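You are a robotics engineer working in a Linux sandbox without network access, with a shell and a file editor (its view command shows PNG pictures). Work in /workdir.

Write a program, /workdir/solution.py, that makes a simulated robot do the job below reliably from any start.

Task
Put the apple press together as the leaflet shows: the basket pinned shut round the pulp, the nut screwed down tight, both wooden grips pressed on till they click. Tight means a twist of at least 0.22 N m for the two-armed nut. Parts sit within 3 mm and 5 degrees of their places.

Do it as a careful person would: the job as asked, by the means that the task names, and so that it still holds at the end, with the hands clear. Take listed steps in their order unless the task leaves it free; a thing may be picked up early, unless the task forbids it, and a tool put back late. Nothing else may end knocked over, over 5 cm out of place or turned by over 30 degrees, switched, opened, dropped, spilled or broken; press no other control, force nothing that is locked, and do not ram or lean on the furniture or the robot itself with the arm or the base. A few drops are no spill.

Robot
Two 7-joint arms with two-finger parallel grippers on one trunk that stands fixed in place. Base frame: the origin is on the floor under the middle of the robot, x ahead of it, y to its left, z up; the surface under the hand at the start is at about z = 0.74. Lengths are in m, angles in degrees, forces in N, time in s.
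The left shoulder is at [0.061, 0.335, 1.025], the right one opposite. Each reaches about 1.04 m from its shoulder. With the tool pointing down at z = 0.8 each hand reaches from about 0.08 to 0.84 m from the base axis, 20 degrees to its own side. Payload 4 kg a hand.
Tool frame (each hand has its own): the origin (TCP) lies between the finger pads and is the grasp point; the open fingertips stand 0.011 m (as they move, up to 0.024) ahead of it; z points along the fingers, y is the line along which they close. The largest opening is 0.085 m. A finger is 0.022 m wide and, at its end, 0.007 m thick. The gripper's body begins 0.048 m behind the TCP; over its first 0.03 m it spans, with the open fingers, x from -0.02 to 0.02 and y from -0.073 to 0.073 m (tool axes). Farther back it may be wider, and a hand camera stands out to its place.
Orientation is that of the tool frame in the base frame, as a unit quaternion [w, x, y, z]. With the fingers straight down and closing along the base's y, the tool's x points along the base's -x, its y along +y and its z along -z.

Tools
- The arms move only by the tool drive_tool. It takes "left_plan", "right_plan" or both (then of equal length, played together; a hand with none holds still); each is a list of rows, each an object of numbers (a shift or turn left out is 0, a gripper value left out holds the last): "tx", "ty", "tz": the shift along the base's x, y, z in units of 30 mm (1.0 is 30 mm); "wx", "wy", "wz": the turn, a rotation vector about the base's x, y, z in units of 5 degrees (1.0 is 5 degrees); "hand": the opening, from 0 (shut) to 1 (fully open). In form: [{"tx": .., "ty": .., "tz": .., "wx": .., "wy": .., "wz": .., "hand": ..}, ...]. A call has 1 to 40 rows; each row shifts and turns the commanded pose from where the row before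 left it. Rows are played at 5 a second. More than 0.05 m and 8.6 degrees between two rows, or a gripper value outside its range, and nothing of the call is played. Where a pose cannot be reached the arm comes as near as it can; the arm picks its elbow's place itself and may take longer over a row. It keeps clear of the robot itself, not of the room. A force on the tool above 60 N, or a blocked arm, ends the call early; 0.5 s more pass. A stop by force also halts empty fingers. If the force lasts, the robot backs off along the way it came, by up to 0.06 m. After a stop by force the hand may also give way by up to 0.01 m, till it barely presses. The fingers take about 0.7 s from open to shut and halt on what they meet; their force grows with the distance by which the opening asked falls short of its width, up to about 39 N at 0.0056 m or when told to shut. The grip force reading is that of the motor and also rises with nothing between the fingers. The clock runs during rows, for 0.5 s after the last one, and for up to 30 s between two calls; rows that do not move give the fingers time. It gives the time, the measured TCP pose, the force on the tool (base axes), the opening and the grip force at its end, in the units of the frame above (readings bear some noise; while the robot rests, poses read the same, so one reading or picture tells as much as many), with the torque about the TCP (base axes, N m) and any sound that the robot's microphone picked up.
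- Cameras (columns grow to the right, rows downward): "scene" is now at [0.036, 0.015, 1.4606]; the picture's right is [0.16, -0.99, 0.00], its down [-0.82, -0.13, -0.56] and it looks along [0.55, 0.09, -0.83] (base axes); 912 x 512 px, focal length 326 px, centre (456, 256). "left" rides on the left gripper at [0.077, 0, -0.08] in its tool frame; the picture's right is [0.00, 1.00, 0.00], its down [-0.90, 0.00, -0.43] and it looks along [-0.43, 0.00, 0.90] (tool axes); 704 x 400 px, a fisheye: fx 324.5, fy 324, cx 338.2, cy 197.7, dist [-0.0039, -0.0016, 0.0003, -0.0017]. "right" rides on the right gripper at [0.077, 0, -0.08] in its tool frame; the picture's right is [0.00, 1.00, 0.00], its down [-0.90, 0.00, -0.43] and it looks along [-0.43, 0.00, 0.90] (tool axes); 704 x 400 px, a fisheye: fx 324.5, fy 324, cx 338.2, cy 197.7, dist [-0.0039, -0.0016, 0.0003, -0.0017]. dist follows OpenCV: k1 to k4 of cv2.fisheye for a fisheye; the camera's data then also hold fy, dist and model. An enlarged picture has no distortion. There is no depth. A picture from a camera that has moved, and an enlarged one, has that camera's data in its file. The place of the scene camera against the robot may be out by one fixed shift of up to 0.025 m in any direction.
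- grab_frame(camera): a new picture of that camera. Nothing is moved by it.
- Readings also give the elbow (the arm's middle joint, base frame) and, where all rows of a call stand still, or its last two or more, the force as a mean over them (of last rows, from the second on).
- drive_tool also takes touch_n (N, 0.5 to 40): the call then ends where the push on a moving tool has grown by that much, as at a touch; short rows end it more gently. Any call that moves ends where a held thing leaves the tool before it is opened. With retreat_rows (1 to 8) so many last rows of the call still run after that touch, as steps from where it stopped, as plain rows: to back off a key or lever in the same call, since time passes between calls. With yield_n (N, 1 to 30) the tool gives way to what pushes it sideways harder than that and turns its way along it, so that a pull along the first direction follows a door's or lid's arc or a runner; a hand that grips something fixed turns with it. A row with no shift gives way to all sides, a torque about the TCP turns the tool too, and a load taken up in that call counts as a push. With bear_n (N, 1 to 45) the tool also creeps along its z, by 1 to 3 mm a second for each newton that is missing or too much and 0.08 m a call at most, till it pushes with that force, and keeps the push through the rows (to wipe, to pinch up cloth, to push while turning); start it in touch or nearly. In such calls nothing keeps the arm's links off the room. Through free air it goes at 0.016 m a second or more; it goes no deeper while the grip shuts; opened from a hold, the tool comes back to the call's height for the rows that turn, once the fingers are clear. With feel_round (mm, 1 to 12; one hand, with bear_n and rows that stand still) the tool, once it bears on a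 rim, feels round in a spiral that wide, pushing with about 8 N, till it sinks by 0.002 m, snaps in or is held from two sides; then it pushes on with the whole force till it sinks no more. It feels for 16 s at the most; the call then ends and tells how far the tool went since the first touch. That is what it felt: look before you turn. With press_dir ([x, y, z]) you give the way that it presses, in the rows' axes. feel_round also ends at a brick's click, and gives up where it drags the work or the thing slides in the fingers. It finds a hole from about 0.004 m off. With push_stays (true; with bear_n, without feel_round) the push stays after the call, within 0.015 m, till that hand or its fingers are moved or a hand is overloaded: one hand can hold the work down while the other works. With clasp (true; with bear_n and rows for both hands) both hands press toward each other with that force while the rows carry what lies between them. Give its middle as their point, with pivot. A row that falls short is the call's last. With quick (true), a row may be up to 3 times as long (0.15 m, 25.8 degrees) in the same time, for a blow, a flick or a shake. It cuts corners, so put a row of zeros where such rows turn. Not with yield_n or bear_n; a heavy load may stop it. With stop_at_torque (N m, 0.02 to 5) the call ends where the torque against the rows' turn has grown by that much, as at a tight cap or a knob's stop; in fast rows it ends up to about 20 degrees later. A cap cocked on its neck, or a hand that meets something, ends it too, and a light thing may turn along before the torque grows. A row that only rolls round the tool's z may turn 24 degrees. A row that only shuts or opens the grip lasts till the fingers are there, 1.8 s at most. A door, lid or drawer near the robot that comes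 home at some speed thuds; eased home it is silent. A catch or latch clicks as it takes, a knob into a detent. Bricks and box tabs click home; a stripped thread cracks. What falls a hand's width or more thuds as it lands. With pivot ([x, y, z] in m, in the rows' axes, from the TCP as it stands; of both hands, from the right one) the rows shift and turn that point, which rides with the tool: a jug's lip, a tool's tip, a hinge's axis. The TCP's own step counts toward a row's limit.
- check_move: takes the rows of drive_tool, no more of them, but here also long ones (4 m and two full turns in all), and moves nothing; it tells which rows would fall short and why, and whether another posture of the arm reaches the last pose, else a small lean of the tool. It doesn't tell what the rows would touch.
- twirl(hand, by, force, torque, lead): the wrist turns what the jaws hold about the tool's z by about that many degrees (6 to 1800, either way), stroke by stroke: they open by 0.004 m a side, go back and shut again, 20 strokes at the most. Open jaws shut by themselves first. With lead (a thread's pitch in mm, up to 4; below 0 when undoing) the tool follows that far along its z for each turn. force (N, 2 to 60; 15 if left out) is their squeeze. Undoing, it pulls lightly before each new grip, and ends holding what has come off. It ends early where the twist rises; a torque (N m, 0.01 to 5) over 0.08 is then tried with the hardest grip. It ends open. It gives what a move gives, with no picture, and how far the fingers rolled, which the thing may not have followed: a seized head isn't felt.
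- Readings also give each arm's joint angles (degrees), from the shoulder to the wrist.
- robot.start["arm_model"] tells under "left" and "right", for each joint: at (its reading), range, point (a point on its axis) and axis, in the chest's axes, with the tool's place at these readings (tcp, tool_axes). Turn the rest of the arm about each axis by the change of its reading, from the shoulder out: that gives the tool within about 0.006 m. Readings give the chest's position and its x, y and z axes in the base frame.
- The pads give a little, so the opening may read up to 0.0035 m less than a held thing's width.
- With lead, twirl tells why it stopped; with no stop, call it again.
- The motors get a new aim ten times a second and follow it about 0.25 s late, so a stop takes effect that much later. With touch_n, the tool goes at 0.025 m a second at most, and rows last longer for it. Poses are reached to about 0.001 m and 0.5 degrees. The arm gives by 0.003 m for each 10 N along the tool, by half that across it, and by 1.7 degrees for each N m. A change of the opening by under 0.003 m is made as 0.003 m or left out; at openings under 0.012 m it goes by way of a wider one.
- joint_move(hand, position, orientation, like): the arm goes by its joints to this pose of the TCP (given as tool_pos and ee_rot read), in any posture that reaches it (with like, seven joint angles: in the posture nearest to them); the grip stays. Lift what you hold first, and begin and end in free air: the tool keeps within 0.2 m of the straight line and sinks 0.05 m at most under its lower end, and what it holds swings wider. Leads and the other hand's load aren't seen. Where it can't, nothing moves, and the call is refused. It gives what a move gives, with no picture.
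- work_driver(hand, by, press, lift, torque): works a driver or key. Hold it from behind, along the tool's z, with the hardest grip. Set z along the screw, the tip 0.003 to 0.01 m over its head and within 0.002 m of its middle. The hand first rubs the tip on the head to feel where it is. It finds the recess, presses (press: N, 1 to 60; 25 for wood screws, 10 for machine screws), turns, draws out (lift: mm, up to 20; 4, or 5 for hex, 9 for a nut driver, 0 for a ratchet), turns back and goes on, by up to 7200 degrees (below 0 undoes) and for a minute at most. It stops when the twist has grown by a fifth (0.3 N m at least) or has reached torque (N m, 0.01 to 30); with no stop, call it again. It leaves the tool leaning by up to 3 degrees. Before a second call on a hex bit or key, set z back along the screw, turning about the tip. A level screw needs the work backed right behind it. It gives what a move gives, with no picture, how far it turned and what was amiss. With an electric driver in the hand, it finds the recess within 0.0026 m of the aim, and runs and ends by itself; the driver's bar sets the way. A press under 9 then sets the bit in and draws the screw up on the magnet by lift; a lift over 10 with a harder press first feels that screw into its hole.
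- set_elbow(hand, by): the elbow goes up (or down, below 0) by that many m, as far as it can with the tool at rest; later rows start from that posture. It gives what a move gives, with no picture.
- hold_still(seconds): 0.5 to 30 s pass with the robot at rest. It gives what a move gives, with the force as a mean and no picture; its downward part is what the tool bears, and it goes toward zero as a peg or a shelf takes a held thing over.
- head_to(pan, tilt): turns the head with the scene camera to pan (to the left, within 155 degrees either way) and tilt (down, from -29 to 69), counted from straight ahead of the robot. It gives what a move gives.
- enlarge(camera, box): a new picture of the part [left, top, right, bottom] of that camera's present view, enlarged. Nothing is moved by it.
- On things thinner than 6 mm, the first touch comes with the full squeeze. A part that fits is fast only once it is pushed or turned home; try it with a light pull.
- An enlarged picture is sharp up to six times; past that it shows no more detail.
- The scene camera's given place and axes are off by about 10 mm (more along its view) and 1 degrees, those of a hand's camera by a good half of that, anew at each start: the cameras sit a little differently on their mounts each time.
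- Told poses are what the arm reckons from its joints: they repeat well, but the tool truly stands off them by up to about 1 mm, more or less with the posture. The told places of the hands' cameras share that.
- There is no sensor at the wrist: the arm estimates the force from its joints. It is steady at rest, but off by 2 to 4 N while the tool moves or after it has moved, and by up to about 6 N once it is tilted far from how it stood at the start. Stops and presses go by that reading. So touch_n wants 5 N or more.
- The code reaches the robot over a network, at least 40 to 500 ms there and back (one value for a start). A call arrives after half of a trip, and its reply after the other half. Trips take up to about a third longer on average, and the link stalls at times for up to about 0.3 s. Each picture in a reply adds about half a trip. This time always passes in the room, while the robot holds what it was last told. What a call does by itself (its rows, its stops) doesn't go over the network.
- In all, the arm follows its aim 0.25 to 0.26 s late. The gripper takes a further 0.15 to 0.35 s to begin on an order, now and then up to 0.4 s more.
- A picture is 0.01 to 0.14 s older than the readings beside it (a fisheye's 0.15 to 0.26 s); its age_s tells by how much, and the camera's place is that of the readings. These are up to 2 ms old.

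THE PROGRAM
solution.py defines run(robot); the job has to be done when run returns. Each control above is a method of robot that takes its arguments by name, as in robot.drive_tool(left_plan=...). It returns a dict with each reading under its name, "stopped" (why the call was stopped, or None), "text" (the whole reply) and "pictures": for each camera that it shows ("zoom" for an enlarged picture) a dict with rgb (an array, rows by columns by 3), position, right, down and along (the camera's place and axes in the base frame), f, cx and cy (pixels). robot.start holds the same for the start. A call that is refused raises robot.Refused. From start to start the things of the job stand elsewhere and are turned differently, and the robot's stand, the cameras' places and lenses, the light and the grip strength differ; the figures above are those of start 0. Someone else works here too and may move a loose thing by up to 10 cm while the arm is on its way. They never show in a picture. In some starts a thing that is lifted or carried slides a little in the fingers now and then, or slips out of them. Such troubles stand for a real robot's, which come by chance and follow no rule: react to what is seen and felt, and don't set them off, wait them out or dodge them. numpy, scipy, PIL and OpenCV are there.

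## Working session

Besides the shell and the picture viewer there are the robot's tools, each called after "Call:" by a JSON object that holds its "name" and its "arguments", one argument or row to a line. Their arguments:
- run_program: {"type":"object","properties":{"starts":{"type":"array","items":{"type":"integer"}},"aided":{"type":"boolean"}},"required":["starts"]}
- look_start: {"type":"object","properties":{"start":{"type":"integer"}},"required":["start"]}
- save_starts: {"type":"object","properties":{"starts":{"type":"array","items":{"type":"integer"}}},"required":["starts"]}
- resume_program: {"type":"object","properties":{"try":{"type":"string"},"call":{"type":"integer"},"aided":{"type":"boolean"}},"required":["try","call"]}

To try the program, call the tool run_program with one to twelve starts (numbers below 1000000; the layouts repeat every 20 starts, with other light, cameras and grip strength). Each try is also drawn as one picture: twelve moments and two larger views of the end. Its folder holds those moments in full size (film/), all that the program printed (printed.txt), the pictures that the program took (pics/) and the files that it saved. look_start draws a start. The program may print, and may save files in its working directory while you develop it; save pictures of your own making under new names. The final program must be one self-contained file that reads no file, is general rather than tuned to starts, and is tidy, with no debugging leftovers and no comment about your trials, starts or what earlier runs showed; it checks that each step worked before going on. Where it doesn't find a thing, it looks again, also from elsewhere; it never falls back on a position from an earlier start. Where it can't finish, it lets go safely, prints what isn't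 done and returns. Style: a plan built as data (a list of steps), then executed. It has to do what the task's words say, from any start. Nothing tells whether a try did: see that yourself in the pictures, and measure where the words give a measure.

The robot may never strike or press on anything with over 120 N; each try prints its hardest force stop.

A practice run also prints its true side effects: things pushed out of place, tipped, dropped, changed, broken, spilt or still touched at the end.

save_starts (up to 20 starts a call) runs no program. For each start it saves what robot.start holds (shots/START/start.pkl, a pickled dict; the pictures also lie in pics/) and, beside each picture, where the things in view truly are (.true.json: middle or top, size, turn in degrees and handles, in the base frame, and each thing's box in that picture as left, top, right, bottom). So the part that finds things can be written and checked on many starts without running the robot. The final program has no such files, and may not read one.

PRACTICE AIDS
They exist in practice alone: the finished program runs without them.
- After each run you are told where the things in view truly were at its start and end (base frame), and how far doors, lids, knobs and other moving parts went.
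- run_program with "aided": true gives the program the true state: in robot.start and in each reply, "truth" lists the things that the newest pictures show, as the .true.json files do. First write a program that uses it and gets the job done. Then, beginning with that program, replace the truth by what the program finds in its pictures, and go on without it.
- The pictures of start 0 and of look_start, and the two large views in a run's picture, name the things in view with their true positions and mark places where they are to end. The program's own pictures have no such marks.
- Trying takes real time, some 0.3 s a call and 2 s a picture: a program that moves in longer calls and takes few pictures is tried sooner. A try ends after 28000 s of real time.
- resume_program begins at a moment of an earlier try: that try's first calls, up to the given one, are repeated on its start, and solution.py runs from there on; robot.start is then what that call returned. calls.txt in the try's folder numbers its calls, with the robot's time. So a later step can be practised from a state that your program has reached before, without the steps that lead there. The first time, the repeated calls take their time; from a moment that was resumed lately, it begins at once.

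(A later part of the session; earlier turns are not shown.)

Call:
{"name": "run_program", "arguments": {
  "starts": [136,146,147,148,149,150,151,152,153,154,155,156],
  "aided": false
}}

```text
start 136: the program ran to its end; ended at 970 s after 403 calls; force stops 0; side effects: none; picture: runs/041_start136/film.png
truly, at the start (base frame, m): iron press pan middle [0.507, 0.12, 0.83], turned -92.0 degrees; basket half with black eyes middle [0.538, 0.331, 0.783], turned -96.0 degrees; basket half with red eyes middle [0.395, 0.342, 0.783], turned 76.0 degrees; pressing disc middle [0.567, -0.126, 0.756], turned -88.0 degrees; thick steel washer middle [0.374, -0.199, 0.744], turned -98.0 degrees; brass-headed pin middle [0.459, 0.506, 0.771], turned -101.0 degrees; dark spacer block middle [0.415, -0.023, 0.747], turned -119.0 degrees; brass-headed pin middle [0.592, 0.52, 0.771], turned -128.0 degrees; dark spacer block middle [0.45, -0.196, 0.747], turned -117.0 degrees; two-armed nut middle [0.302, -0.022, 0.76], turned -96.0 degrees; wooden grip middle [0.595, -0.23, 0.761], turned -114.0 degrees; wooden grip middle [0.584, -0.292, 0.761], turned -107.0 degrees
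truly, at the end (base frame, m): iron press pan middle [0.507, 0.122, 0.83], turned -97.0 degrees; basket half with black eyes middle [0.548, 0.117, 0.813], turned -97.0 degrees; basket half with red eyes middle [0.493, 0.123, 0.813], turned 83.0 degrees; pressing disc middle [0.521, 0.12, 0.846], turned -93.0 degrees; thick steel washer middle [0.521, 0.12, 0.896], turned -73.0 degrees; brass-headed pin middle [0.511, 0.041, 0.838], turned 135.0 degrees; dark spacer block middle [0.521, 0.12, 0.884], turned -104.0 degrees; brass-headed pin middle [0.53, 0.199, 0.838], turned 118.0 degrees; dark spacer block middle [0.521, 0.12, 0.869], turned -80.0 degrees; two-armed nut middle [0.521, 0.12, 0.92], turned -69.0 degrees; wooden grip middle [0.539, 0.072, 0.941], turned -130.0 degrees; wooden grip middle [0.502, 0.169, 0.941], turned -120.0 degrees; pin holder middle [0.459, 0.506, 0.758], turned -101.0 degrees; pin holder middle [0.592, 0.52, 0.758], turned -128.0 degrees
Setback: the black-eyed half isn't where it was.
The press is put together.

start 146: the program ran to its end; ended at 1157 s after 422 calls; force stops 0; side effects: none; picture: runs/041_start146/film.png
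truly, at the start (base frame, m): iron press pan middle [0.444, 0.064, 0.83], turned -88.0 degrees; basket half with black eyes middle [0.567, 0.305, 0.783], turned -93.0 degrees; basket half with red eyes middle [0.34, 0.278, 0.783], turned 85.0 degrees; pressing disc middle [0.569, -0.127, 0.756], turned -109.0 degrees; thick steel washer middle [0.436, -0.218, 0.744], turned -108.0 degrees; brass-headed pin middle [0.484, 0.428, 0.771], turned -89.0 degrees; dark spacer block middle [0.441, -0.073, 0.747], turned -97.0 degrees; brass-headed pin middle [0.417, 0.501, 0.771], turned -104.0 degrees; dark spacer block middle [0.433, -0.149, 0.747], turned -101.0 degrees; two-armed nut middle [0.359, -0.168, 0.76], turned -85.0 degrees; wooden grip middle [0.589, -0.259, 0.761], turned -118.0 degrees; wooden grip middle [0.497, -0.302, 0.761], turned -111.0 degrees; leaflet middle [0.798, 0.163, 0.873], turned -92.0 degrees; pin holder middle [0.484, 0.428, 0.758], turned -89.0 degrees
truly, at the end (base frame, m): iron press pan middle [0.443, 0.066, 0.83], turned -93.0 degrees; basket half with black eyes middle [0.484, 0.063, 0.813], turned -93.0 degrees; basket half with red eyes middle [0.428, 0.066, 0.813], turned 87.0 degrees; pressing disc middle [0.456, 0.065, 0.846], turned 13.0 degrees; thick steel washer middle [0.457, 0.066, 0.896], turned -63.0 degrees; brass-headed pin middle [0.452, -0.015, 0.838], turned 159.0 degrees; dark spacer block middle [0.457, 0.066, 0.884], turned 153.0 degrees; brass-headed pin middle [0.46, 0.144, 0.838], turned 140.0 degrees; dark spacer block middle [0.458, 0.065, 0.869], turned -89.0 degrees; two-armed nut middle [0.457, 0.065, 0.92], turned -171.0 degrees; wooden grip middle [0.405, 0.057, 0.941], turned -67.0 degrees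; wooden grip middle [0.508, 0.073, 0.941], turned -83.0 degrees; pin holder middle [0.416, 0.501, 0.758], turned -104.0 degrees; pin holder middle [0.484, 0.428, 0.758], turned -89.0 degrees
Setback: the second spacer slipped out of the fingers.
Setback: the nut slipped out of the fingers.
The press is put together.

start 147: the program ran to its end; ended at 943 s after 399 calls; force stops 0; side effects: none; picture: runs/041_start147/film.png
truly, at the start (base frame, m): iron press pan middle [0.505, 0.102, 0.83], turned -98.0 degrees; basket half with black eyes middle [0.589, 0.314, 0.783], turned -96.0 degrees; basket half with red eyes middle [0.377, 0.33, 0.783], turned 108.0 degrees; pressing disc middle [0.608, -0.125, 0.756], turned -102.0 degrees; thick steel washer middle [0.408, -0.234, 0.744], turned -82.0 degrees; brass-headed pin middle [0.398, 0.482, 0.771], turned -104.0 degrees; dark spacer block middle [0.474, -0.043, 0.747], turned -91.0 degrees; brass-headed pin middle [0.568, 0.529, 0.771], turned -74.0 degrees; dark spacer block middle [0.459, -0.152, 0.747], turned -86.0 degrees; two-armed nut middle [0.341, -0.096, 0.76], turned -87.0 degrees; wooden grip middle [0.485, -0.283, 0.761], turned -79.0 degrees; wooden grip middle [0.627, -0.272, 0.761], turned -128.0 degrees; leaflet middle [0.773, 0.173, 0.873], turned -84.0 degrees
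truly, at the end (base frame, m): iron press pan middle [0.505, 0.102, 0.83], turned -98.0 degrees; basket half with black eyes middle [0.547, 0.097, 0.813], turned -98.0 degrees; basket half with red eyes middle [0.491, 0.104, 0.813], turned 82.0 degrees; pressing disc middle [0.519, 0.1, 0.846], turned -82.0 degrees; thick steel washer middle [0.519, 0.1, 0.896], turned -58.0 degrees; brass-headed pin middle [0.529, 0.18, 0.838], turned 135.0 degrees; dark spacer block middle [0.519, 0.1, 0.884], turned -34.0 degrees; brass-headed pin middle [0.508, 0.021, 0.838], turned 159.0 degrees; dark spacer block middle [0.519, 0.099, 0.869], turned -78.0 degrees; two-armed nut middle [0.519, 0.1, 0.92], turned -157.0 degrees; wooden grip middle [0.567, 0.12, 0.941], turned -122.0 degrees; wooden grip middle [0.471, 0.08, 0.941], turned -80.0 degrees; pin holder middle [0.398, 0.482, 0.758], turned -104.0 degrees; pin holder middle [0.568, 0.529, 0.758], turned -74.0 degrees
The press is put together.

start 148: the program ran to its end; ended at 1007 s after 400 calls; force stops 0; side effects: none; picture: runs/041_start148/film.png
truly, at the start (base frame, m): iron press pan middle [0.47, 0.122, 0.83], turned -91.0 degrees; basket half with black eyes middle [0.591, 0.351, 0.783], turned -86.0 degrees; basket half with red eyes middle [0.372, 0.319, 0.783], turned 95.0 degrees; pressing disc middle [0.545, -0.09, 0.756], turned -88.0 degrees; thick steel washer middle [0.419, -0.211, 0.744], turned -90.0 degrees; brass-headed pin middle [0.465, 0.526, 0.771], turned -121.0 degrees; dark spacer block middle [0.415, -0.062, 0.747], turned -74.0 degrees; brass-headed pin middle [0.553, 0.511, 0.771], turned -111.0 degrees; dark spacer block middle [0.435, -0.149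, 0.747], turned -92.0 degrees; two-armed nut middle [0.293, -0.126, 0.76], turned -88.0 degrees; wooden grip middle [0.485, -0.275, 0.761], turned -105.0 degrees; wooden grip middle [0.548, -0.21, 0.761], turned -72.0 degrees; leaflet middle [0.772, -0.008, 0.873], turned -106.0 degrees
truly, at the end (base frame, m): iron press pan middle [0.469, 0.124, 0.83], turned -94.0 degrees; basket half with black eyes middle [0.51, 0.121, 0.813], turned -94.0 degrees; basket half with red eyes middle [0.454, 0.125, 0.813], turned 86.0 degrees; pressing disc middle [0.483, 0.123, 0.846], turned -85.0 degrees; thick steel washer middle [0.483, 0.124, 0.896], turned -66.0 degrees; brass-headed pin middle [0.476, 0.043, 0.838], turned 117.0 degrees; dark spacer block middle [0.483, 0.124, 0.884], turned -70.0 degrees; brass-headed pin middle [0.488, 0.202, 0.838], turned 135.0 degrees; dark spacer block middle [0.483, 0.123, 0.869], turned -81.0 degrees; two-armed nut middle [0.483, 0.123, 0.92], turned -169.0 degrees; wooden grip middle [0.534, 0.132, 0.941], turned -126.0 degrees; wooden grip middle [0.432, 0.113, 0.941], turned -36.0 degrees; pin holder middle [0.465, 0.526, 0.758], turned -121.0 degrees; pin holder middle [0.553, 0.511, 0.758], turned -111.0 degrees
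The press is put together.

start 149: the program ran to its end; ended at 902 s after 391 calls; force stops 0; side effects: none; picture: runs/041_start149/film.png
truly, at the start (base frame, m): iron press pan middle [0.479, 0.092, 0.83], turned -83.0 degrees; basket half with black eyes middle [0.601, 0.352, 0.783], turned -79.0 degrees; basket half with red eyes middle [0.4, 0.339, 0.783], turned 51.0 degrees; pressing disc middle [0.582, -0.123, 0.756], turned -91.0 degrees; thick steel washer middle [0.343, -0.214, 0.744], turned -110.0 degrees; brass-headed pin middle [0.372, 0.516, 0.771], turned -103.0 degrees; dark spacer block middle [0.39, -0.068, 0.747], turned -85.0 degrees; brass-headed pin middle [0.645, 0.509, 0.771], turned -74.0 degrees; dark spacer block middle [0.462, -0.159, 0.747], turned -106.0 degrees; two-armed nut middle [0.3, -0.022, 0.76], turned -97.0 degrees; wooden grip middle [0.551, -0.229, 0.761], turned -121.0 degrees; wooden grip middle [0.548, -0.288, 0.761], turned -88.0 degrees
truly, at the end (base frame, m): iron press pan middle [0.48, 0.093, 0.83], turned -83.0 degrees; basket half with black eyes middle [0.521, 0.097, 0.813], turned -83.0 degrees; basket half with red eyes middle [0.465, 0.09, 0.813], turned 97.0 degrees; pressing disc middle [0.494, 0.094, 0.846], turned -80.0 degrees; thick steel washer middle [0.494, 0.094, 0.896], turned -92.0 degrees; brass-headed pin middle [0.483, 0.173, 0.838], turned 148.0 degrees; dark spacer block middle [0.494, 0.094, 0.884], turned -83.0 degrees; brass-headed pin middle [0.503, 0.014, 0.838], turned 177.0 degrees; dark spacer block middle [0.493, 0.094, 0.869], turned -84.0 degrees; two-armed nut middle [0.493, 0.094, 0.92], turned -169.0 degrees; wooden grip middle [0.544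, 0.104, 0.941], turned -157.0 degrees; wooden grip middle [0.442, 0.085, 0.941], turned -34.0 degrees; pin holder middle [0.372, 0.516, 0.758], turned -103.0 degrees; pin holder middle [0.646, 0.508, 0.758], turned -74.0 degrees
The press is put together.

start 150: the program ran to its end; ended at 996 s after 432 calls; force stops 0; side effects: none; picture: runs/041_start150/film.png
truly, at the start (base frame, m): iron press pan middle [0.419, 0.083, 0.83], turned -79.0 degrees; basket half with black eyes middle [0.524, 0.339, 0.783], turned -76.0 degrees; basket half with red eyes middle [0.349, 0.343, 0.783], turned 104.0 degrees; pressing disc middle [0.567, -0.133, 0.756], turned -85.0 degrees; thick steel washer middle [0.442, -0.257, 0.744], turned -96.0 degrees; brass-headed pin middle [0.412, 0.515, 0.771], turned -100.0 degrees; dark spacer block middle [0.449, -0.075, 0.747], turned -87.0 degrees; brass-headed pin middle [0.585, 0.509, 0.771], turned -78.0 degrees; dark spacer block middle [0.455, -0.158, 0.747], turned -96.0 degrees; two-armed nut middle [0.357, -0.145, 0.76], turned -127.0 degrees; wooden grip middle [0.588, -0.238, 0.761], turned -65.0 degrees; wooden grip middle [0.555, -0.332, 0.761], turned -118.0 degrees; leaflet middle [0.794, 0.006, 0.873], turned -92.0 degrees; pin holder middle [0.585, 0.509, 0.758], turned -78.0 degrees; pin holder middle [0.412, 0.515, 0.758], turned -100.0 degrees
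truly, at the end (base frame, m): iron press pan middle [0.42, 0.083, 0.83], turned -79.0 degrees; basket half with black eyes middle [0.46, 0.09, 0.813], turned -79.0 degrees; basket half with red eyes middle [0.405, 0.079, 0.813], turned 101.0 degrees; pressing disc middle [0.432, 0.086, 0.846], turned -91.0 degrees; thick steel washer middle [0.433, 0.086, 0.896], turned -81.0 degrees; brass-headed pin middle [0.417, 0.163, 0.838], turned 147.0 degrees; dark spacer block middle [0.433, 0.086, 0.884], turned -88.0 degrees; brass-headed pin middle [0.448, 0.006, 0.838], turned -178.0 degrees; dark spacer block middle [0.432, 0.086, 0.869], turned -84.0 degrees; two-armed nut middle [0.433, 0.085, 0.92], turned -167.0 degrees; wooden grip middle [0.382, 0.073, 0.941], turned -21.0 degrees; wooden grip middle [0.483, 0.097, 0.941], turned -69.0 degrees; pin holder middle [0.412, 0.515, 0.758], turned -100.0 degrees; pin holder middle [0.585, 0.509, 0.758], turned -78.0 degrees
Setback: the fingers missed the disc.
Setback: the washer slipped out of the fingers.
The press is put together.

start 151: the program ran to its end; ended at 1017 s after 424 calls; force stops 0; side effects: none; picture: runs/041_start151/film.png
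truly, at the start (base frame, m): iron press pan middle [0.436, 0.118, 0.83], turned -79.0 degrees; basket half with black eyes middle [0.582, 0.336, 0.783], turned -103.0 degrees; basket half with red eyes middle [0.458, 0.346, 0.783], turned 85.0 degrees; pressing disc middle [0.569, -0.135, 0.756], turned -99.0 degrees; thick steel washer middle [0.445, -0.23, 0.744], turned -90.0 degrees; brass-headed pin middle [0.355, 0.468, 0.771], turned -115.0 degrees; dark spacer block middle [0.459, -0.049, 0.747], turned -88.0 degrees; brass-headed pin middle [0.638, 0.489, 0.771], turned -88.0 degrees; dark spacer block middle [0.459, -0.123, 0.747], turned -84.0 degrees; two-armed nut middle [0.36, -0.114, 0.76], turned -90.0 degrees; wooden grip middle [0.676, -0.177, 0.761], turned -129.0 degrees; wooden grip middle [0.59, -0.247, 0.761], turned -94.0 degrees; leaflet middle [0.785, 0.088, 0.873], turned -100.0 degrees; pin holder middle [0.355, 0.468, 0.758], turned -115.0 degrees
truly, at the end (base frame, m): iron press pan middle [0.436, 0.118, 0.83], turned -79.0 degrees; basket half with black eyes middle [0.477, 0.125, 0.813], turned -79.0 degrees; basket half with red eyes middle [0.422, 0.114, 0.813], turned 101.0 degrees; pressing disc middle [0.449, 0.121, 0.846], turned -87.0 degrees; thick steel washer middle [0.45, 0.12, 0.896], turned -50.0 degrees; brass-headed pin middle [0.464, 0.041, 0.838], turned 139.0 degrees; dark spacer block middle [0.451, 0.121, 0.884], turned -72.0 degrees; brass-headed pin middle [0.433, 0.198, 0.838], turned 180.0 degrees; dark spacer block middle [0.451, 0.12, 0.869], turned -91.0 degrees; two-armed nut middle [0.45, 0.12, 0.92], turned -180.0 degrees; wooden grip middle [0.502, 0.121, 0.941], turned -136.0 degrees; wooden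 grip middle [0.398, 0.12, 0.941], turned -45.0 degrees; pin holder middle [0.355, 0.468, 0.758], turned -115.0 degrees; pin holder middle [0.638, 0.489, 0.758], turned -88.0 degrees
Setback: the fingers missed the black-eyed half.
The press is put together.

start 152: the program ran to its end; ended at 919 s after 424 calls; force stops 0; side effects: none; picture: runs/041_start152/film.png
truly, at the start (base frame, m): iron press pan middle [0.45, 0.098, 0.83], turned -91.0 degrees; basket half with black eyes middle [0.65, 0.337, 0.783], turned -64.0 degrees; basket half with red eyes middle [0.338, 0.332, 0.783], turned 88.0 degrees; pressing disc middle [0.552, -0.118, 0.756], turned -98.0 degrees; thick steel washer middle [0.383, -0.207, 0.744], turned -56.0 degrees; brass-headed pin middle [0.532, 0.386, 0.771], turned -84.0 degrees; dark spacer block middle [0.381, -0.04, 0.747], turned -86.0 degrees; brass-headed pin middle [0.669, 0.489, 0.771], turned -83.0 degrees; dark spacer block middle [0.444, -0.127, 0.747], turned -85.0 degrees; two-armed nut middle [0.305, -0.1, 0.76], turned -76.0 degrees; wooden grip middle [0.531, -0.237, 0.761], turned -86.0 degrees; wooden grip middle [0.554, -0.33, 0.761], turned -53.0 degrees; pin holder middle [0.532, 0.386, 0.758], turned -84.0 degrees; leaflet middle [0.742, -0.013, 0.873], turned -86.0 degrees
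truly, at the end (base frame, m): iron press pan middle [0.446, 0.103, 0.83], turned -104.0 degrees; basket half with black eyes middle [0.486, 0.093, 0.813], turned -103.0 degrees; basket half with red eyes middle [0.431, 0.106, 0.813], turned 77.0 degrees; pressing disc middle [0.46, 0.1, 0.846], turned -88.0 degrees; thick steel washer middle [0.459, 0.101, 0.896], turned -40.0 degrees; brass-headed pin middle [0.44, 0.022, 0.838], turned 169.0 degrees; dark spacer block middle [0.459, 0.101, 0.884], turned -177.0 degrees; brass-headed pin middle [0.477, 0.177, 0.838], turned 170.0 degrees; dark spacer block middle [0.46, 0.1, 0.869], turned -85.0 degrees; two-armed nut middle [0.459, 0.1, 0.92], turned -165.0 degrees; wooden grip middle [0.409, 0.087, 0.941], turned -34.0 degrees; wooden grip middle [0.51, 0.113, 0.941], turned -55.0 degrees; pin holder middle [0.532, 0.386, 0.758], turned -84.0 degrees
Setback: the second spacer isn't where it was.
The press is put together.

start 153: the program ran to its end; ended at 945 s after 411 calls; force stops 0; side effects: none; picture: runs/041_start153/film.png
truly, at the start (base frame, m): iron press pan middle [0.53, 0.089, 0.83], turned -93.0 degrees; basket half with black eyes middle [0.538, 0.343, 0.783], turned -113.0 degrees; basket half with red eyes middle [0.379, 0.351, 0.783], turned 86.0 degrees; pressing disc middle [0.562, -0.104, 0.756], turned -84.0 degrees; thick steel washer middle [0.4, -0.211, 0.744], turned -88.0 degrees; brass-headed pin middle [0.469, 0.515, 0.771], turned -118.0 degrees; dark spacer block middle [0.362, -0.021, 0.747], turned -100.0 degrees; brass-headed pin middle [0.656, 0.501, 0.771], turned -84.0 degrees; dark spacer block middle [0.399, -0.124, 0.747], turned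 -95.0 degrees; two-armed nut middle [0.325, -0.137, 0.76], turned -92.0 degrees; wooden grip middle [0.606, -0.235, 0.761], turned -76.0 degrees; wooden grip middle [0.654, -0.237, 0.761], turned -101.0 degrees
truly, at the end (base frame, m): iron press pan middle [0.53, 0.089, 0.83], turned -94.0 degrees; basket half with black eyes middle [0.571, 0.085, 0.813], turned -94.0 degrees; basket half with red eyes middle [0.515, 0.089, 0.813], turned 86.0 degrees; pressing disc middle [0.543, 0.088, 0.846], turned -147.0 degrees; thick steel washer middle [0.543, 0.089, 0.896], turned -46.0 degrees; brass-headed pin middle [0.537, 0.007, 0.838], turned 119.0 degrees; dark spacer block middle [0.543, 0.089, 0.884], turned -66.0 degrees; brass-headed pin middle [0.549, 0.166, 0.838], turned 163.0 degrees; dark spacer block middle [0.544, 0.088, 0.869], turned -98.0 degrees; two-armed nut middle [0.543, 0.088, 0.92], turned -167.0 degrees; wooden grip middle [0.594, 0.099, 0.941], turned 29.0 degrees; wooden grip middle [0.493, 0.076, 0.941], turned -54.0 degrees; pin holder middle [0.469, 0.515, 0.758], turned -118.0 degrees; pin holder middle [0.656, 0.501, 0.758], turned -84.0 degrees
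Setback: the disc isn't where it was.
Setback: the first grip slipped out of the fingers.
The press is put together.

start 154: the program ran to its end; ended at 1151 s after 452 calls; force stops 0; side effects: none; picture: runs/041_start154/film.png
truly, at the start (base frame, m): iron press pan middle [0.491, 0.072, 0.83], turned -95.0 degrees; basket half with black eyes middle [0.606, 0.346, 0.783], turned -72.0 degrees; basket half with red eyes middle [0.365, 0.347, 0.783], turned 90.0 degrees; pressing disc middle [0.57, -0.136, 0.756], turned -82.0 degrees; thick steel washer middle [0.464, -0.28, 0.744], turned -53.0 degrees; brass-headed pin middle [0.458, 0.375, 0.771], turned -71.0 degrees; dark spacer block middle [0.437, -0.077, 0.747], turned -98.0 degrees; brass-headed pin middle [0.475, 0.515, 0.771], turned -76.0 degrees; dark spacer block middle [0.447, -0.175, 0.747], turned -88.0 degrees; two-armed nut middle [0.333, -0.114, 0.76], turned -99.0 degrees; wooden grip middle [0.53, -0.228, 0.761], turned -110.0 degrees; wooden grip middle [0.636, -0.31, 0.761], turned -112.0 degrees; pin holder middle [0.458, 0.375, 0.758], turned -71.0 degrees; leaflet middle [0.826, 0.112, 0.873], turned -87.0 degrees; pin holder middle [0.475, 0.515, 0.758], turned -76.0 degrees
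truly, at the end (base frame, m): iron press pan middle [0.491, 0.073, 0.83], turned -96.0 degrees; basket half with black eyes middle [0.532, 0.068, 0.813], turned -96.0 degrees; basket half with red eyes middle [0.476, 0.074, 0.813], turned 84.0 degrees; pressing disc middle [0.504, 0.072, 0.846], turned -148.0 degrees; thick steel washer middle [0.505, 0.073, 0.896], turned -17.0 degrees; brass-headed pin middle [0.496, -0.008, 0.838], turned -166.0 degrees; dark spacer block middle [0.504, 0.072, 0.884], turned 121.0 degrees; brass-headed pin middle [0.513, 0.15, 0.838], turned 162.0 degrees; dark spacer block middle [0.505, 0.072, 0.869], turned -65.0 degrees; two-armed nut middle [0.505, 0.072, 0.92], turned -157.0 degrees; wooden grip middle [0.553, 0.092, 0.941], turned -5.0 degrees; wooden grip middle [0.457, 0.052, 0.941], turned -53.0 degrees; pin holder middle [0.475, 0.515, 0.758], turned -76.0 degrees; pin holder middle [0.458, 0.375, 0.758], turned -71.0 degrees
Setback: the second spacer isn't where it was.
Setback: the second spacer slipped out of the fingers.
Setback: the second spacer isn't where it was.
The press is put together.

start 155: the program ran to its end; ended at 885 s after 383 calls; force stops 0; side effects: none; picture: runs/041_start155/film.png
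truly, at the start (base frame, m): iron press pan middle [0.476, 0.099, 0.83], turned -117.0 degrees; basket half with black eyes middle [0.547, 0.337, 0.783], turned -81.0 degrees; basket half with red eyes middle [0.345, 0.354, 0.783], turned 89.0 degrees; pressing disc middle [0.604, -0.111, 0.756], turned -98.0 degrees; thick steel washer middle [0.371, -0.138, 0.744], turned -90.0 degrees; brass-headed pin middle [0.357, 0.516, 0.771], turned -73.0 degrees; dark spacer block middle [0.451, -0.081, 0.747], turned -83.0 degrees; brass-headed pin middle [0.448, 0.446, 0.771], turned -104.0 degrees; dark spacer block middle [0.476, -0.191, 0.747], turned -71.0 degrees; two-armed nut middle [0.294, -0.027, 0.76], turned -86.0 degrees; wooden grip middle [0.48, -0.269, 0.761], turned -121.0 degrees; wooden grip middle [0.632, -0.267, 0.761], turned -99.0 degrees
truly, at the end (base frame, m): iron press pan middle [0.476, 0.099, 0.83], turned -118.0 degrees; basket half with black eyes middle [0.513, 0.081, 0.813], turned -118.0 degrees; basket half with red eyes middle [0.463, 0.107, 0.813], turned 63.0 degrees; pressing disc middle [0.489, 0.093, 0.846], turned -88.0 degrees; thick steel washer middle [0.489, 0.093, 0.896], turned -75.0 degrees; brass-headed pin middle [0.525, 0.165, 0.838], turned -55.0 degrees; dark spacer block middle [0.489, 0.093, 0.869], turned -74.0 degrees; brass-headed pin middle [0.451, 0.023, 0.838], turned 125.0 degrees; dark spacer block middle [0.489, 0.093, 0.884], turned -83.0 degrees; two-armed nut middle [0.488, 0.093, 0.92], turned -180.0 degrees; wooden grip middle [0.436, 0.093, 0.941], turned -92.0 degrees; wooden grip middle [0.54, 0.093, 0.941], turned -120.0 degrees; pin holder middle [0.357, 0.516, 0.758], turned -73.0 degrees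; pin holder middle [0.448, 0.446, 0.758], turned -104.0 degrees
The press is put together.

start 156: the program ran to its end; ended at 1020 s after 438 calls; force stops 0; side effects: none; picture: runs/041_start156/film.png
truly, at the start (base frame, m): iron press pan middle [0.507, 0.12, 0.83], turned -92.0 degrees; basket half with black eyes middle [0.538, 0.33, 0.783], turned -96.0 degrees; basket half with red eyes middle [0.395, 0.342, 0.783], turned 76.0 degrees; pressing disc middle [0.567, -0.127, 0.756], turned -88.0 degrees; thick steel washer middle [0.374, -0.199, 0.744], turned -98.0 degrees; brass-headed pin middle [0.459, 0.505, 0.771], turned -101.0 degrees; dark spacer block middle [0.415, -0.024, 0.747], turned -119.0 degrees; brass-headed pin middle [0.592, 0.519, 0.771], turned -128.0 degrees; dark spacer block middle [0.45, -0.196, 0.747], turned -117.0 degrees; two-armed nut middle [0.302, -0.022, 0.76], turned -96.0 degrees; wooden grip middle [0.594, -0.23, 0.761], turned -114.0 degrees; wooden grip middle [0.584, -0.293, 0.761], turned -107.0 degrees; leaflet middle [0.768, 0.003, 0.873], turned -89.0 degrees; pin holder middle [0.459, 0.505, 0.758], turned -101.0 degrees; pin holder middle [0.592, 0.519, 0.758], turned -128.0 degrees
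truly, at the end (base frame, m): iron press pan middle [0.508, 0.122, 0.83], turned -97.0 degrees; basket half with black eyes middle [0.549, 0.116, 0.813], turned -98.0 degrees; basket half with red eyes middle [0.493, 0.123, 0.813], turned 82.0 degrees; pressing disc middle [0.522, 0.12, 0.846], turned -31.0 degrees; thick steel washer middle [0.52, 0.12, 0.896], turned -75.0 degrees; brass-headed pin middle [0.531, 0.199, 0.838], turned 130.0 degrees; dark spacer block middle [0.522, 0.12, 0.884], turned -104.0 degrees; brass-headed pin middle [0.51, 0.04, 0.838], turned 113.0 degrees; dark spacer block middle [0.522, 0.12, 0.869], turned -79.0 degrees; two-armed nut middle [0.521, 0.12, 0.92], turned -70.0 degrees; wooden grip middle [0.504, 0.169, 0.941], turned -26.0 degrees; wooden grip middle [0.539, 0.071, 0.941], turned -4.0 degrees; pin holder middle [0.459, 0.505, 0.758], turned -101.0 degrees; pin holder middle [0.592, 0.519, 0.758], turned -128.0 degrees
Setback: the first grip isn't where it was.
The press is put together.
```

View /workdir/runs/041_start152/film.png

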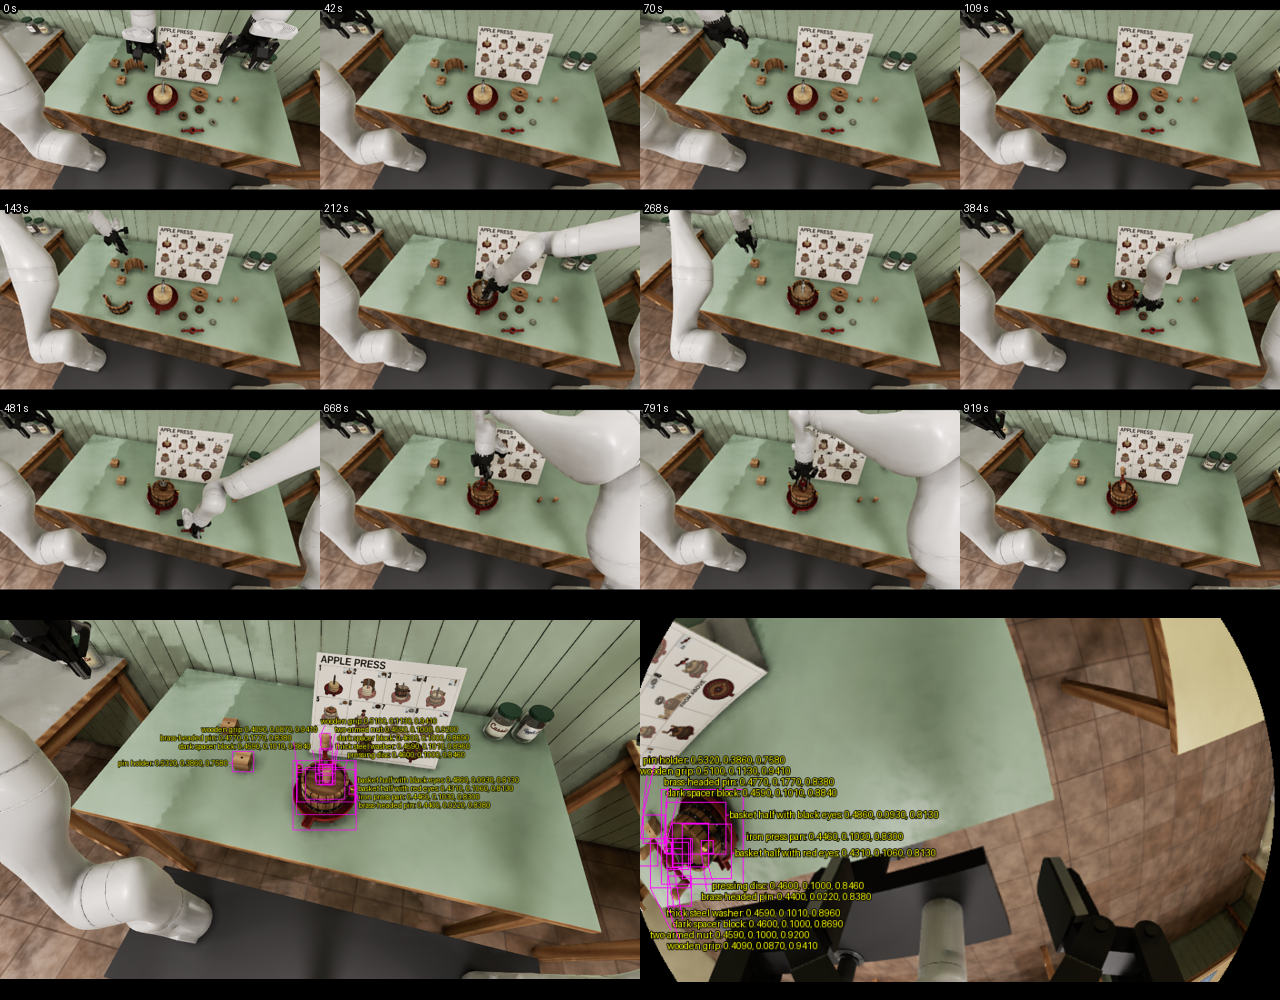

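```bash
cd /workdir/dev; sed -n 310,480p p4_job.py; cat ends.py | head -60
```

```text
    def inspect(self, part, frame, postures):
        """Looks from two sides whether a part is at about this pose; it may lean on something or lie on top of it."""
        middle, views = carry(frame, part.shape.middle), []
        hand = self.use(self.nearer_hand(middle))
        tools = {side: min((camera_on(middle, 0.2 + part.shape.radius, pose(turn=25 * toward(side)) @ pointing(yaw, 18))
                            for yaw in ROUND), key=hand.strain) for side in range(0, 360, 30)}
        costs = {side: hand.strain(tool) - 5 * self.exposure(part, frame, (tool @ CAMERA)[:3, 3]) + self.whim()
                 for side, tool in tools.items()}
        pairs = [pair for pair in combinations(costs, 2) if abs(wrap(pair[0] - pair[1])) >= 90]
        for side in sorted(min(pairs, key=lambda pair: costs[pair[0]] + costs[pair[1]]), key=costs.get):
            self.travel(tools[side], hovering=True)
            views.append(self.look_at(part, frame))
        fit = self.recognise(views, part, frame, postures)
        if fit.quality < 0.9:
            turns = [0 * Z] + [angle * toward(side) for angle in (20, 40) for side in range(0, 360, 45)]
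            leaning = [self.fit(views, part, pivoted(fit.frame, carry(fit.frame, part.shape.middle), turn),
                                (8, 8, 8, 15, 15, 15), reach=8 * MM) for turn in turns]
            fit = best_fit([fit, *leaning], lead=0.04)
        fit = self.right_way_up(views, part, fit)
        return not self.is_taken(part, fit.frame) and any(self.accept(view, part, fit) for view in views)

    def spot(self, view, part, around, fallen):
        """Searches a wide picture round a point of the table, and looks closely at the likeliest places."""
        pins = [frame for shape, frame in self.scenery() if shape is PIN]
        sockets = [frame @ at(0, 0, 4) for shape, frame in self.scenery() if shape is HOLDER and part.shape is PIN
                   and view.shows(frame[:3, 3]) and all(apart(frame, pin) > 0.01 for pin in pins)]
        if any(self.accept(*self.sight(part, socket, [])) for socket in sockets):
            return True
        postures = [rests for rests in (part.kind.rests, *part.kind.falls * fallen) if rests]
        frames = [pose((*around, 0)) @ rest for rests in postures for rest in rests]
        margin = part.kind.margin * MM
        places = [frame for score, frame in search(view, part.shape, frames, grid(0.2, 1.3 * margin), margin)[:12]
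                  if score > 0.22 and not self.is_taken(part, frame) and self.exposure(part, frame, view.eye) > 0.25]
        sightings = (self.sight(part, frame, postures) for frame in places[:8])
        sightings = (sighting for sighting in sightings if not self.is_taken(part, sighting[2].frame))
        if not fallen:
            return any(self.accept(*sighting) for sighting in sightings)
        hints = [(self.evidence(*sighting, doubt=0.15), sighting[2].frame) for sighting in sightings]
        hints.sort(key=lambda hint: -hint[0])
        return any(self.inspect(part, frame, postures) for evidence, frame in hints[:2] if evidence)

    def spot_in_gutter(self, view, pin):
        """Searches a wide picture for the head of a pin in the pan's gutter, and looks closely at how it leans."""
        pan = pose(self.pan.frame[:3, 3] * (1, 1, 0))
        ring = np.array([radius * MM * toward(side) for radius in (72, 76, 80) for side in range(0, 360, 2)])
        for score, frame in search(view, PIN, [pan @ rest for rest in LEANING], ring, pin.kind.margin * MM)[:4]:
            if score > 0.2 and self.exposure(pin, frame, view.eye) > 0.7:
                head = pose(carry(frame, PIN_HEAD) * (1, 1, 0))
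                outward = [[rest] for rest in LEANING if apart(head @ rest, pan) > apart(head, pan) - MM]
                return self.inspect(pin, head @ LEANING[0], outward)
        return False

    def find(self, parts, spots, fallen=False):
        """Looks down on one spot of the table after another until all these parts are known."""
        for spot in spots:
            if all(part.known for part in parts):
                return
            view = self.overlook(spot)
            for part in parts:
                if not part.known:
                    self.spot(view, part, spot, fallen)
                if not part.known and fallen and part.shape is PIN:
                    self.spot_in_gutter(view, part)

    def find_again(self, part):
        """Searches for a part that has moved or fallen, in widening circles from where it was.

        A pin may have gone with its holder, or stand in one that hasn't been found yet.
        """
        last = self.pan.middle[:2] if part.frame is None else np.clip(part.middle[:2], (0.32, -0.42), (0.68, 0.55))
        holders = [other for other in self.parts.values() if other.shape is HOLDER and part.shape is PIN]
        for holder in holders:
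            holder.known = holder.known and np.linalg.norm(holder.middle[:2] - last) > 0.02
        for spot in (last, *sorted(OVERLOOKS, key=lambda spot: np.linalg.norm(spot - last))):
            self.find([*holders, part], [spot], fallen=True)
            if part.known:
                return
        raise Trouble(f"the {part.name} is nowhere to be seen")

    def move_pan(self, frame):
        change = frame @ inverse(self.pan.frame)
        for part in self.parts.values():
            if part.fitted or part is self.pan:
                part.frame = change @ part.frame

    def see_press(self):
        """Looks at the press from where the hand is, and brings its pose up to date.

        Once the nut is on, the pan's turn no longer matters and is left as it is: the nut's own is measured.
        """
        pan, last = self.pan, self.pan.frame
        for _ in range(2):
            view = self.hand.look(carry(pan.frame, 0.08 * Z), 0.13)
            fit = self.fit([view], pan, pan.frame, (4, 4, 0, 0, 0, 0 if self.parts["nut"].fitted else 2))
            if fit.quality > pan.kind.proof:
                self.move_pan(fit.frame)
                return view
            self.move_pan(locate_pan([self.hand.look(last[:3, 3], 0.25)], last, 0.12))
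        self.move_pan(last)
        raise Trouble("the pan isn't where it was")

    def view_press(self):
        """Brings the camera over the press, turning the hand no more than is needed, and looks through open fingers."""
        hand = self.hand
        yaw = lean_and_yaw(hand.tool)[1]
        tools = {turn: camera_over(self.pan.frame[:3, 3], 1.11, yaw + turn, 20) for turn in range(-180, 180, 15)}
        self.travel(tools[min(tools, key=lambda turn: hand.strain(tools[turn]) + abs(turn) / 200 + self.whim())])
        hand.spread(WIDEST)
        return self.see_press()

    def see_upright(self, view, part, frame):
        """Fits a part that stands on the press at about this pose, however it is turned."""
        turned = [frame @ at(0, 0, 0, yaw) for yaw in part.kind.turns]
        likeliest = search(view, part.shape, turned, grid(), part.kind.margin * MM)[0][1]
        return best_fit(self.fit([view], part, start, (3, 3, 2, 2, 2, 8)) for start in (frame, likeliest))

    def seat_pose(self, seat):
        return self.parts[seat.base].frame @ seat.place

    def sits(self, part, seat):
        """Looks whether a part sits on its seat; if it does, it counts as a part of the press from then on."""
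        view, place = self.view_press(), self.seat_pose(seat)
        yaw = bearing((inverse(place) @ part.frame)[:3, 0]) if len(part.kind.turns) > 1 else 0
        place = place @ at(0, 0, 0, yaw)
        fit = best_fit((self.see_upright(view, part, raised(place, lift * MM)) for lift in (0, 8, 16)), lead=0.06)
        fit = self.right_way_up([view], part, fit)
        part.known = fit.quality > 0.6 and outline(view, part, fit.frame) > 0.1
        if not part.known:
            return False
        error = inverse(place) @ fit.frame
        part.fitted = apart(place, fit.frame) < 4 * MM and error[2, 3] < seat.slack + 2 * MM and tilt(error) < 5
        part.frame = fit.frame
        return part.fitted

    # Handling things

    def cost(self, hand, room, frame, grasp, wider):
        """How hard it is to have a hand at a grasp of a part at this pose; infinite where it can't be done."""
        tool = frame @ grasp.tool
        strain = hand.strain(raised(tool, 0.05)) if tool[2, 2] < 0.2 else np.inf
        if strain > 2 or hand.strain(backed(tool, 0.06)) > 3:
            return np.inf
        return strain + 5 * abs(tool[2, 1]) + room.crowding(tool, grasp.width, grasp.width + wider)

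    def is_hopeless(self, tool):
        """Whether the fingers have twice missed a part at this place, coming from this side."""
        return sum(np.linalg.norm((tool - miss)[:3, 3]) < 0.01 and angle_between(tool[:3, 2], miss[:3, 2]) < 10
                   for miss in self.misses) > 1

    def plan(self, part, grasps, goals):
        """The best hand and grasp to take a part to one of some goals, given as (pose, cost); None if there is none."""
        room, best, least = Room(self.scenery(part)), None, np.inf
        grasps = [grasp for grasp in grasps if not self.is_hopeless(part.frame @ grasp.tool)]
        for hand in self.hands.values():
            for grasp in grasps:
                taking = grasp.cost + self.whim() + self.cost(hand, room, part.frame, grasp, TAKING)
                for goal, extra in goals:
                    if taking + extra < least:
                        cost = taking + extra + self.cost(hand, room, goal, grasp, LEAVING)
                        best, least = ((hand, grasp), cost) if cost < least else (best, least)
        return best

    def best_goal(self, goals):
        """Of some goals for the load, given as (pose, cost), the one that suits the hand best."""
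        hand = self.hand
        room, grasp = Room(self.scenery(hand.load)), Grasp(inverse(hand.hold), round(hand.opening, 3), 0)
        return min(goals, key=lambda goal: (goal[1] + self.cost(hand, room, goal[0], grasp, LEAVING),
                                            hand.strain(goal[0] @ grasp.tool) - 5 * (goal[0] @ grasp.tool)[2, 3]))[0]

    def seat_goals(self, part, seat):
from rp import *
# ends.py RUN.START:call ...  -> the pictures taken at (or last before) those calls
ims=[]
for a in sys.argv[1:]:
    run,n=a.split(':'); st,R=rec(run); n=min(int(n),len(R))
    while R[n-1][0]!='enlarge': n-=1
    im=dec(R[n-1][2])['pictures']['zoom']['rgb']; im=(255*(im/255.)**.75).astype(np.uint8).copy()
    cv2.putText(im,f'{run}:{n}',(10,40),0,1.2,(255,255,255),2); ims.append(im)
if os.path.exists('/tmp/a.png'): os.remove('/tmp/a.png')
sheet(ims,4,w=400,h=400)
```

```bash
cd /workdir/dev; cat p3_motion.py
```

```text
# ---------------------------------------------------------------------------------------- hands

SHOULDERS = {"left": np.array([0.061, 0.335, 1.025]), "right": np.array([0.061, -0.335, 1.025])}
UPPER_ARM, FOREARM, WRIST_TO_TCP = 0.4208, 0.3143, 0.3095
CAMERA = pose((0.077, 0, -0.08)) @ pose(turn=-25.5 * Y) @ pose(turn=90 * Z)
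WIDEST = 0.085
MIDLINE = 0.08  # each hand keeps to its own side of this y where it can
EASY_JOINTS = [-30, 20, 0, 80, 0, 85, 15]


class Trouble(Exception):
    """Something went wrong; another attempt may mend it."""


def pointing(yaw, pitch=0):
    """The tool pointing down with its camera toward yaw + 180; pitch leans its body away from the camera."""
    return pose(turn=yaw * Z) @ pose(turn=(180 + pitch) * Y)


def backed(tool, by):
    return tool @ pose(-by * Z)


def camera_over(point, height, yaw, pitch):
    """The tool's pose that has its camera straight over a point, at a height."""
    tool = pointing(yaw, pitch)
    return pose(np.array([point[0], point[1], height]) - (tool @ CAMERA)[:3, 3]) @ tool


def camera_on(point, distance, tool):
    """A tool's pose, shifted so that its camera has a point at a distance, clear of the fingers."""
    return pose(point - carry(tool @ CAMERA, distance * unit(Z - 0.14 * Y))) @ tool


def lean_and_yaw(tool):
    lean = swing(-Z, tool[:3, 2])
    return lean, bearing(-(pose(turn=-lean) @ tool)[:3, 0])


def headroom(tool, opening):
    """How far a hand could sink before its fingertips touch the table or its body comes close to it."""
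    corners = hand_shape(round(opening / MM)).corners
    return min(carry(tool, corners)[:, 2] - 0.06 * (fingertip(opening) - corners[:, 2])) - TABLE


def drive_row(start, end):
    shift = (end[:3, 3] - start[:3, 3]) / 0.03
    turn = Rotation.from_matrix(end[:3, :3] @ start[:3, :3].T).as_rotvec(degrees=True) / 5
    return dict(zip(("tx", "ty", "tz", "wx", "wy", "wz"), map(float, (*shift, *turn))))


class Hand:
    """One arm with its gripper and camera. readings is shared by both hands and holds the newest reply.

    load is the part in the fingers, hold its pose in the tool frame; snaps counts the snaps heard.
    """

    def __init__(self, robot, side, readings):
        self.robot, self.side, self.readings = robot, side, readings
        self.shoulder = SHOULDERS[side]
        self.mount = np.eye(4)
        self.table = table_colour(readings["pictures"][side]["rgb"])
        self.load = self.hold = None
        self.stuck, self.snaps = False, 0

    @property
    def tool(self):
        w, x, y, z = self.readings[f"{self.side}_ee_rot"]
        return pose(self.readings[f"{self.side}_tool_pos"], Rotation.from_quat([x, y, z, w]).as_rotvec(degrees=True))

    @property
    def opening(self):
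        return self.readings[f"{self.side}_grip_width"]

    @property
    def torque(self):
        """The torque on the tool about the vertical."""
        return self.readings[f"{self.side}_moment"][2]

    @property
    def body(self):
        """Points all over the hand and its load, in the tool frame."""
        points = hand_shape(round(self.opening / MM)).cloud
        return np.concatenate([points, carry(self.hold, self.load.shape.cloud)]) if self.load else points

    @property
    def joints(self):
        return self.readings[f"{self.side}_joint angles"]

    @property
    def twisted(self):
        """Whether the arm has got stuck or, with no load, has wound its shoulder round or bent its wrist backward."""
        wound = max(abs(self.joints[0]), abs(self.joints[2])) > (95 if self.joints[1] < 0 else 120)
        return self.stuck or not self.load and (wound or self.joints[5] < 0)

    def easy_yaw(self, point):
        """The tool's yaw over a point that leaves the last joint in the middle of its range."""
        return bearing(point[:2] - self.shoulder[:2]) + 180

    def wrist(self, tool):
        """Roughly how far the last joint stands from the middle of its range at a pose."""
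        return wrap(lean_and_yaw(tool)[1] - self.easy_yaw(tool[:3, 3]))

    def strain(self, tool):
        """How hard a pose is on the arm; over 2 it is too near the robot, or the end of its reach or of a joint."""
        wrist = backed(tool, WRIST_TO_TCP)[:3, 3]
        stretch, along = np.linalg.norm(wrist - self.shoulder), unit(wrist - self.shoulder)
        across = max((MIDLINE - wrist[1]) * np.sign(self.shoulder[1]), 0)
        from_trunk = max(np.hypot(wrist[0], max(abs(wrist[1]) - 0.3, 0)), 0.05)
        from_other_arm = np.linalg.norm(wrist - self.shoulder * (1, -1, 1))
        cosine = np.clip((FOREARM ** 2 + stretch ** 2 - UPPER_ARM ** 2) / (2 * FOREARM * stretch), -1, 1)
        forearm = cosine * along - np.sqrt(1 - cosine ** 2) * unit(Z - along * along[2])
        bend, roll = angle_between(forearm, tool[:3, 2]), self.wrist(tool)
        return (((stretch - 0.495) / 0.21) ** 8 + ((bend - 62) / 45) ** 8 + (roll / 130) ** 8
                + (roll / 300) ** 2 + (across / 0.22) ** 2 + (0.16 / from_trunk) ** 6 + (0.22 / from_other_arm) ** 6)

    def call(self, control, **arguments):
        """Calls a control of the robot, and notices when the load is lost."""
        try:
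            reply = getattr(self.robot, control)(**arguments)
        except self.robot.Refused as refusal:
            raise Trouble(f"{control} was refused: {refusal}") from refusal
        self.readings.update(reply)
        self.snaps += any("heard" in line and "snap" in line for line in reply["text"].splitlines())
        if part := self.load:
            part.frame = self.tool @ self.hold
            if self.opening < 3 * MM or "left the tool" in reply["text"]:
                self.load, part.known = None, False
                raise Trouble(f"the {part.name} slipped out of the fingers")
        return reply

    def drive(self, rows, **options):
        """Plays some rows. Tells whether they all ran, with no stop and none out of reach."""
        reply = self.call("drive_tool", **{f"{self.side}_plan": rows}, **options)
        return not reply["stopped"] and "out of reach" not in reply["text"]

    def path(self, start, goal, step):
        """Poses along a straight line, turning the way round that the wrist's range allows."""
        (lean, yaw), (last_lean, last_yaw) = lean_and_yaw(start), lean_and_yaw(goal)
        shift, turn = goal[:3, 3] - start[:3, 3], wrap(last_yaw - yaw)
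        if abs(turn) > 20:
            rough = self.wrist(goal) - self.joints[6] * (1 if self.side == "right" else -1)
            turn = rough + wrap(turn - rough)
        count = int(max(np.linalg.norm(shift) / step, (abs(turn) + np.linalg.norm(last_lean - lean)) / 8)) + 1
        return [pose(start[:3, 3] + k * shift, lean + k * (last_lean - lean)) @ pointing(yaw + k * turn)
                for k in np.linspace(0, 1, count + 1)]

    def follow(self, goals, step, **options):
        """Goes straight from goal to goal and settles. Tells whether it got through without a stop."""
        poses = [self.tool]
        for goal in goals:
            poses += self.path(poses[-1], goal, step)[1:]
        rows = [drive_row(*pair) for pair in pairwise(poses + poses[-1:] * 2)]
        return all(self.drive(rows[i:i + 40], **options) for i in range(0, len(rows), 40))

    def move(self, *goals, step=0.02):
        if not self.follow(goals, step):
            self.stuck = True
            raise Trouble(f"the {self.side} arm was stopped on its way")

    def feel(self, goal, step=3 * MM, force=6):
        """Goes slowly toward a pose until it touches something. Gives the distance that is left."""
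        self.follow([goal], step, touch_n=force)
        return np.linalg.norm(goal[:3, 3] - self.tool[:3, 3])

    def jump(self, goal):
        """Goes to a pose by the joints and into an easy posture, if the robot finds a way there."""
        x, y, z, w = map(float, Rotation.from_matrix(goal[:3, :3]).as_quat())
        self.stuck = False
        with suppress(Trouble):
            self.call("joint_move", hand=self.side, position=goal[:3, 3].tolist(), orientation=[w, x, y, z],
                      like=EASY_JOINTS)

    def roll(self, by, step=6, **options):
        """Turns about the vertical. Tells whether it got through without a stop."""
        count = int(abs(by) / step) + 1
        return self.drive([{"wz": float(by / count / 5)}] * count + [{"wz": 0.0}], **options)

    def spread(self, opening):
        self.load = None
        self.drive([{"hand": float(min(opening / WIDEST, 1))}])

    def look(self, point, half):
        """An enlarged picture that shows a point and so much room round it."""
        seen = carry(inverse(self.tool @ CAMERA), point)
        middle = (338, 198) + 324 * unit(seen[:2]) * np.radians(angle_between(seen, Z))
        size = np.clip(324 * np.arctan(half / np.linalg.norm(seen)), 45, 200)
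        middle = np.clip(middle, size, np.array([704, 400]) - size)
        reply = self.call("enlarge", camera=self.side, box=[int(edge) for edge in (*middle - size, *middle + size)])
        picture = reply["pictures"]["zoom"]
        fingers = hand_shape(round(self.opening / MM), False), self.tool
        return View(picture, self.mount, table_colour(picture["rgb"], self.table), fingers)


class Room:
    """The free room over the table between some things, given as (shape, pose)."""

    def __init__(self, things):
        self.tree = cKDTree(np.concatenate([carry(frame, shape.cloud) for shape, frame in things] + [-Z[None]]))
        self.crowdings = {}

    def gaps(self, points, most):
        return np.minimum(self.tree.query(points, distance_upper_bound=most)[0], most)

    def clear(self, tool, body, margin):
        """The lowest pose, from this one up, at which a body keeps a margin from everything."""
        while True:
            points = carry(tool, body)
            if min(self.gaps(points, margin).min(), points[:, 2].min() - TABLE) >= margin:
                return tool
            tool = raised(tool, 0.007)

    def bars(self, hand, tool):
        """Whether things stand in the way of a hand's shape that comes to this pose, fingertips first."""
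        return hand.hides(10 * Z, carry(inverse(tool), self.tree.data) + MM * Z).sum() > 2

    def crowding(self, tool, width, opening):
        """How cramped a hand is that opens from a width: 0 with room to spare, infinite where it can't get in."""
        key = (*tool[:3].round(3).flat, width, opening)
        if key not in self.crowdings:
            self.crowdings[key] = np.inf
            if min(headroom(tool, width), headroom(tool, opening)) > -2.5 * MM:
                hand = hand_shape(round(opening / MM))
                gaps = self.gaps(carry(tool, hand.cloud[hand.cloud[:, 2] < fingertip(opening) - 6 * MM]), 0.015)
                if gaps.min() > 3 * MM and not self.bars(hand, tool):
                    self.crowdings[key] = 300 * ((0.015 - gaps) ** 2).sum()
        return self.crowdings[key]
```

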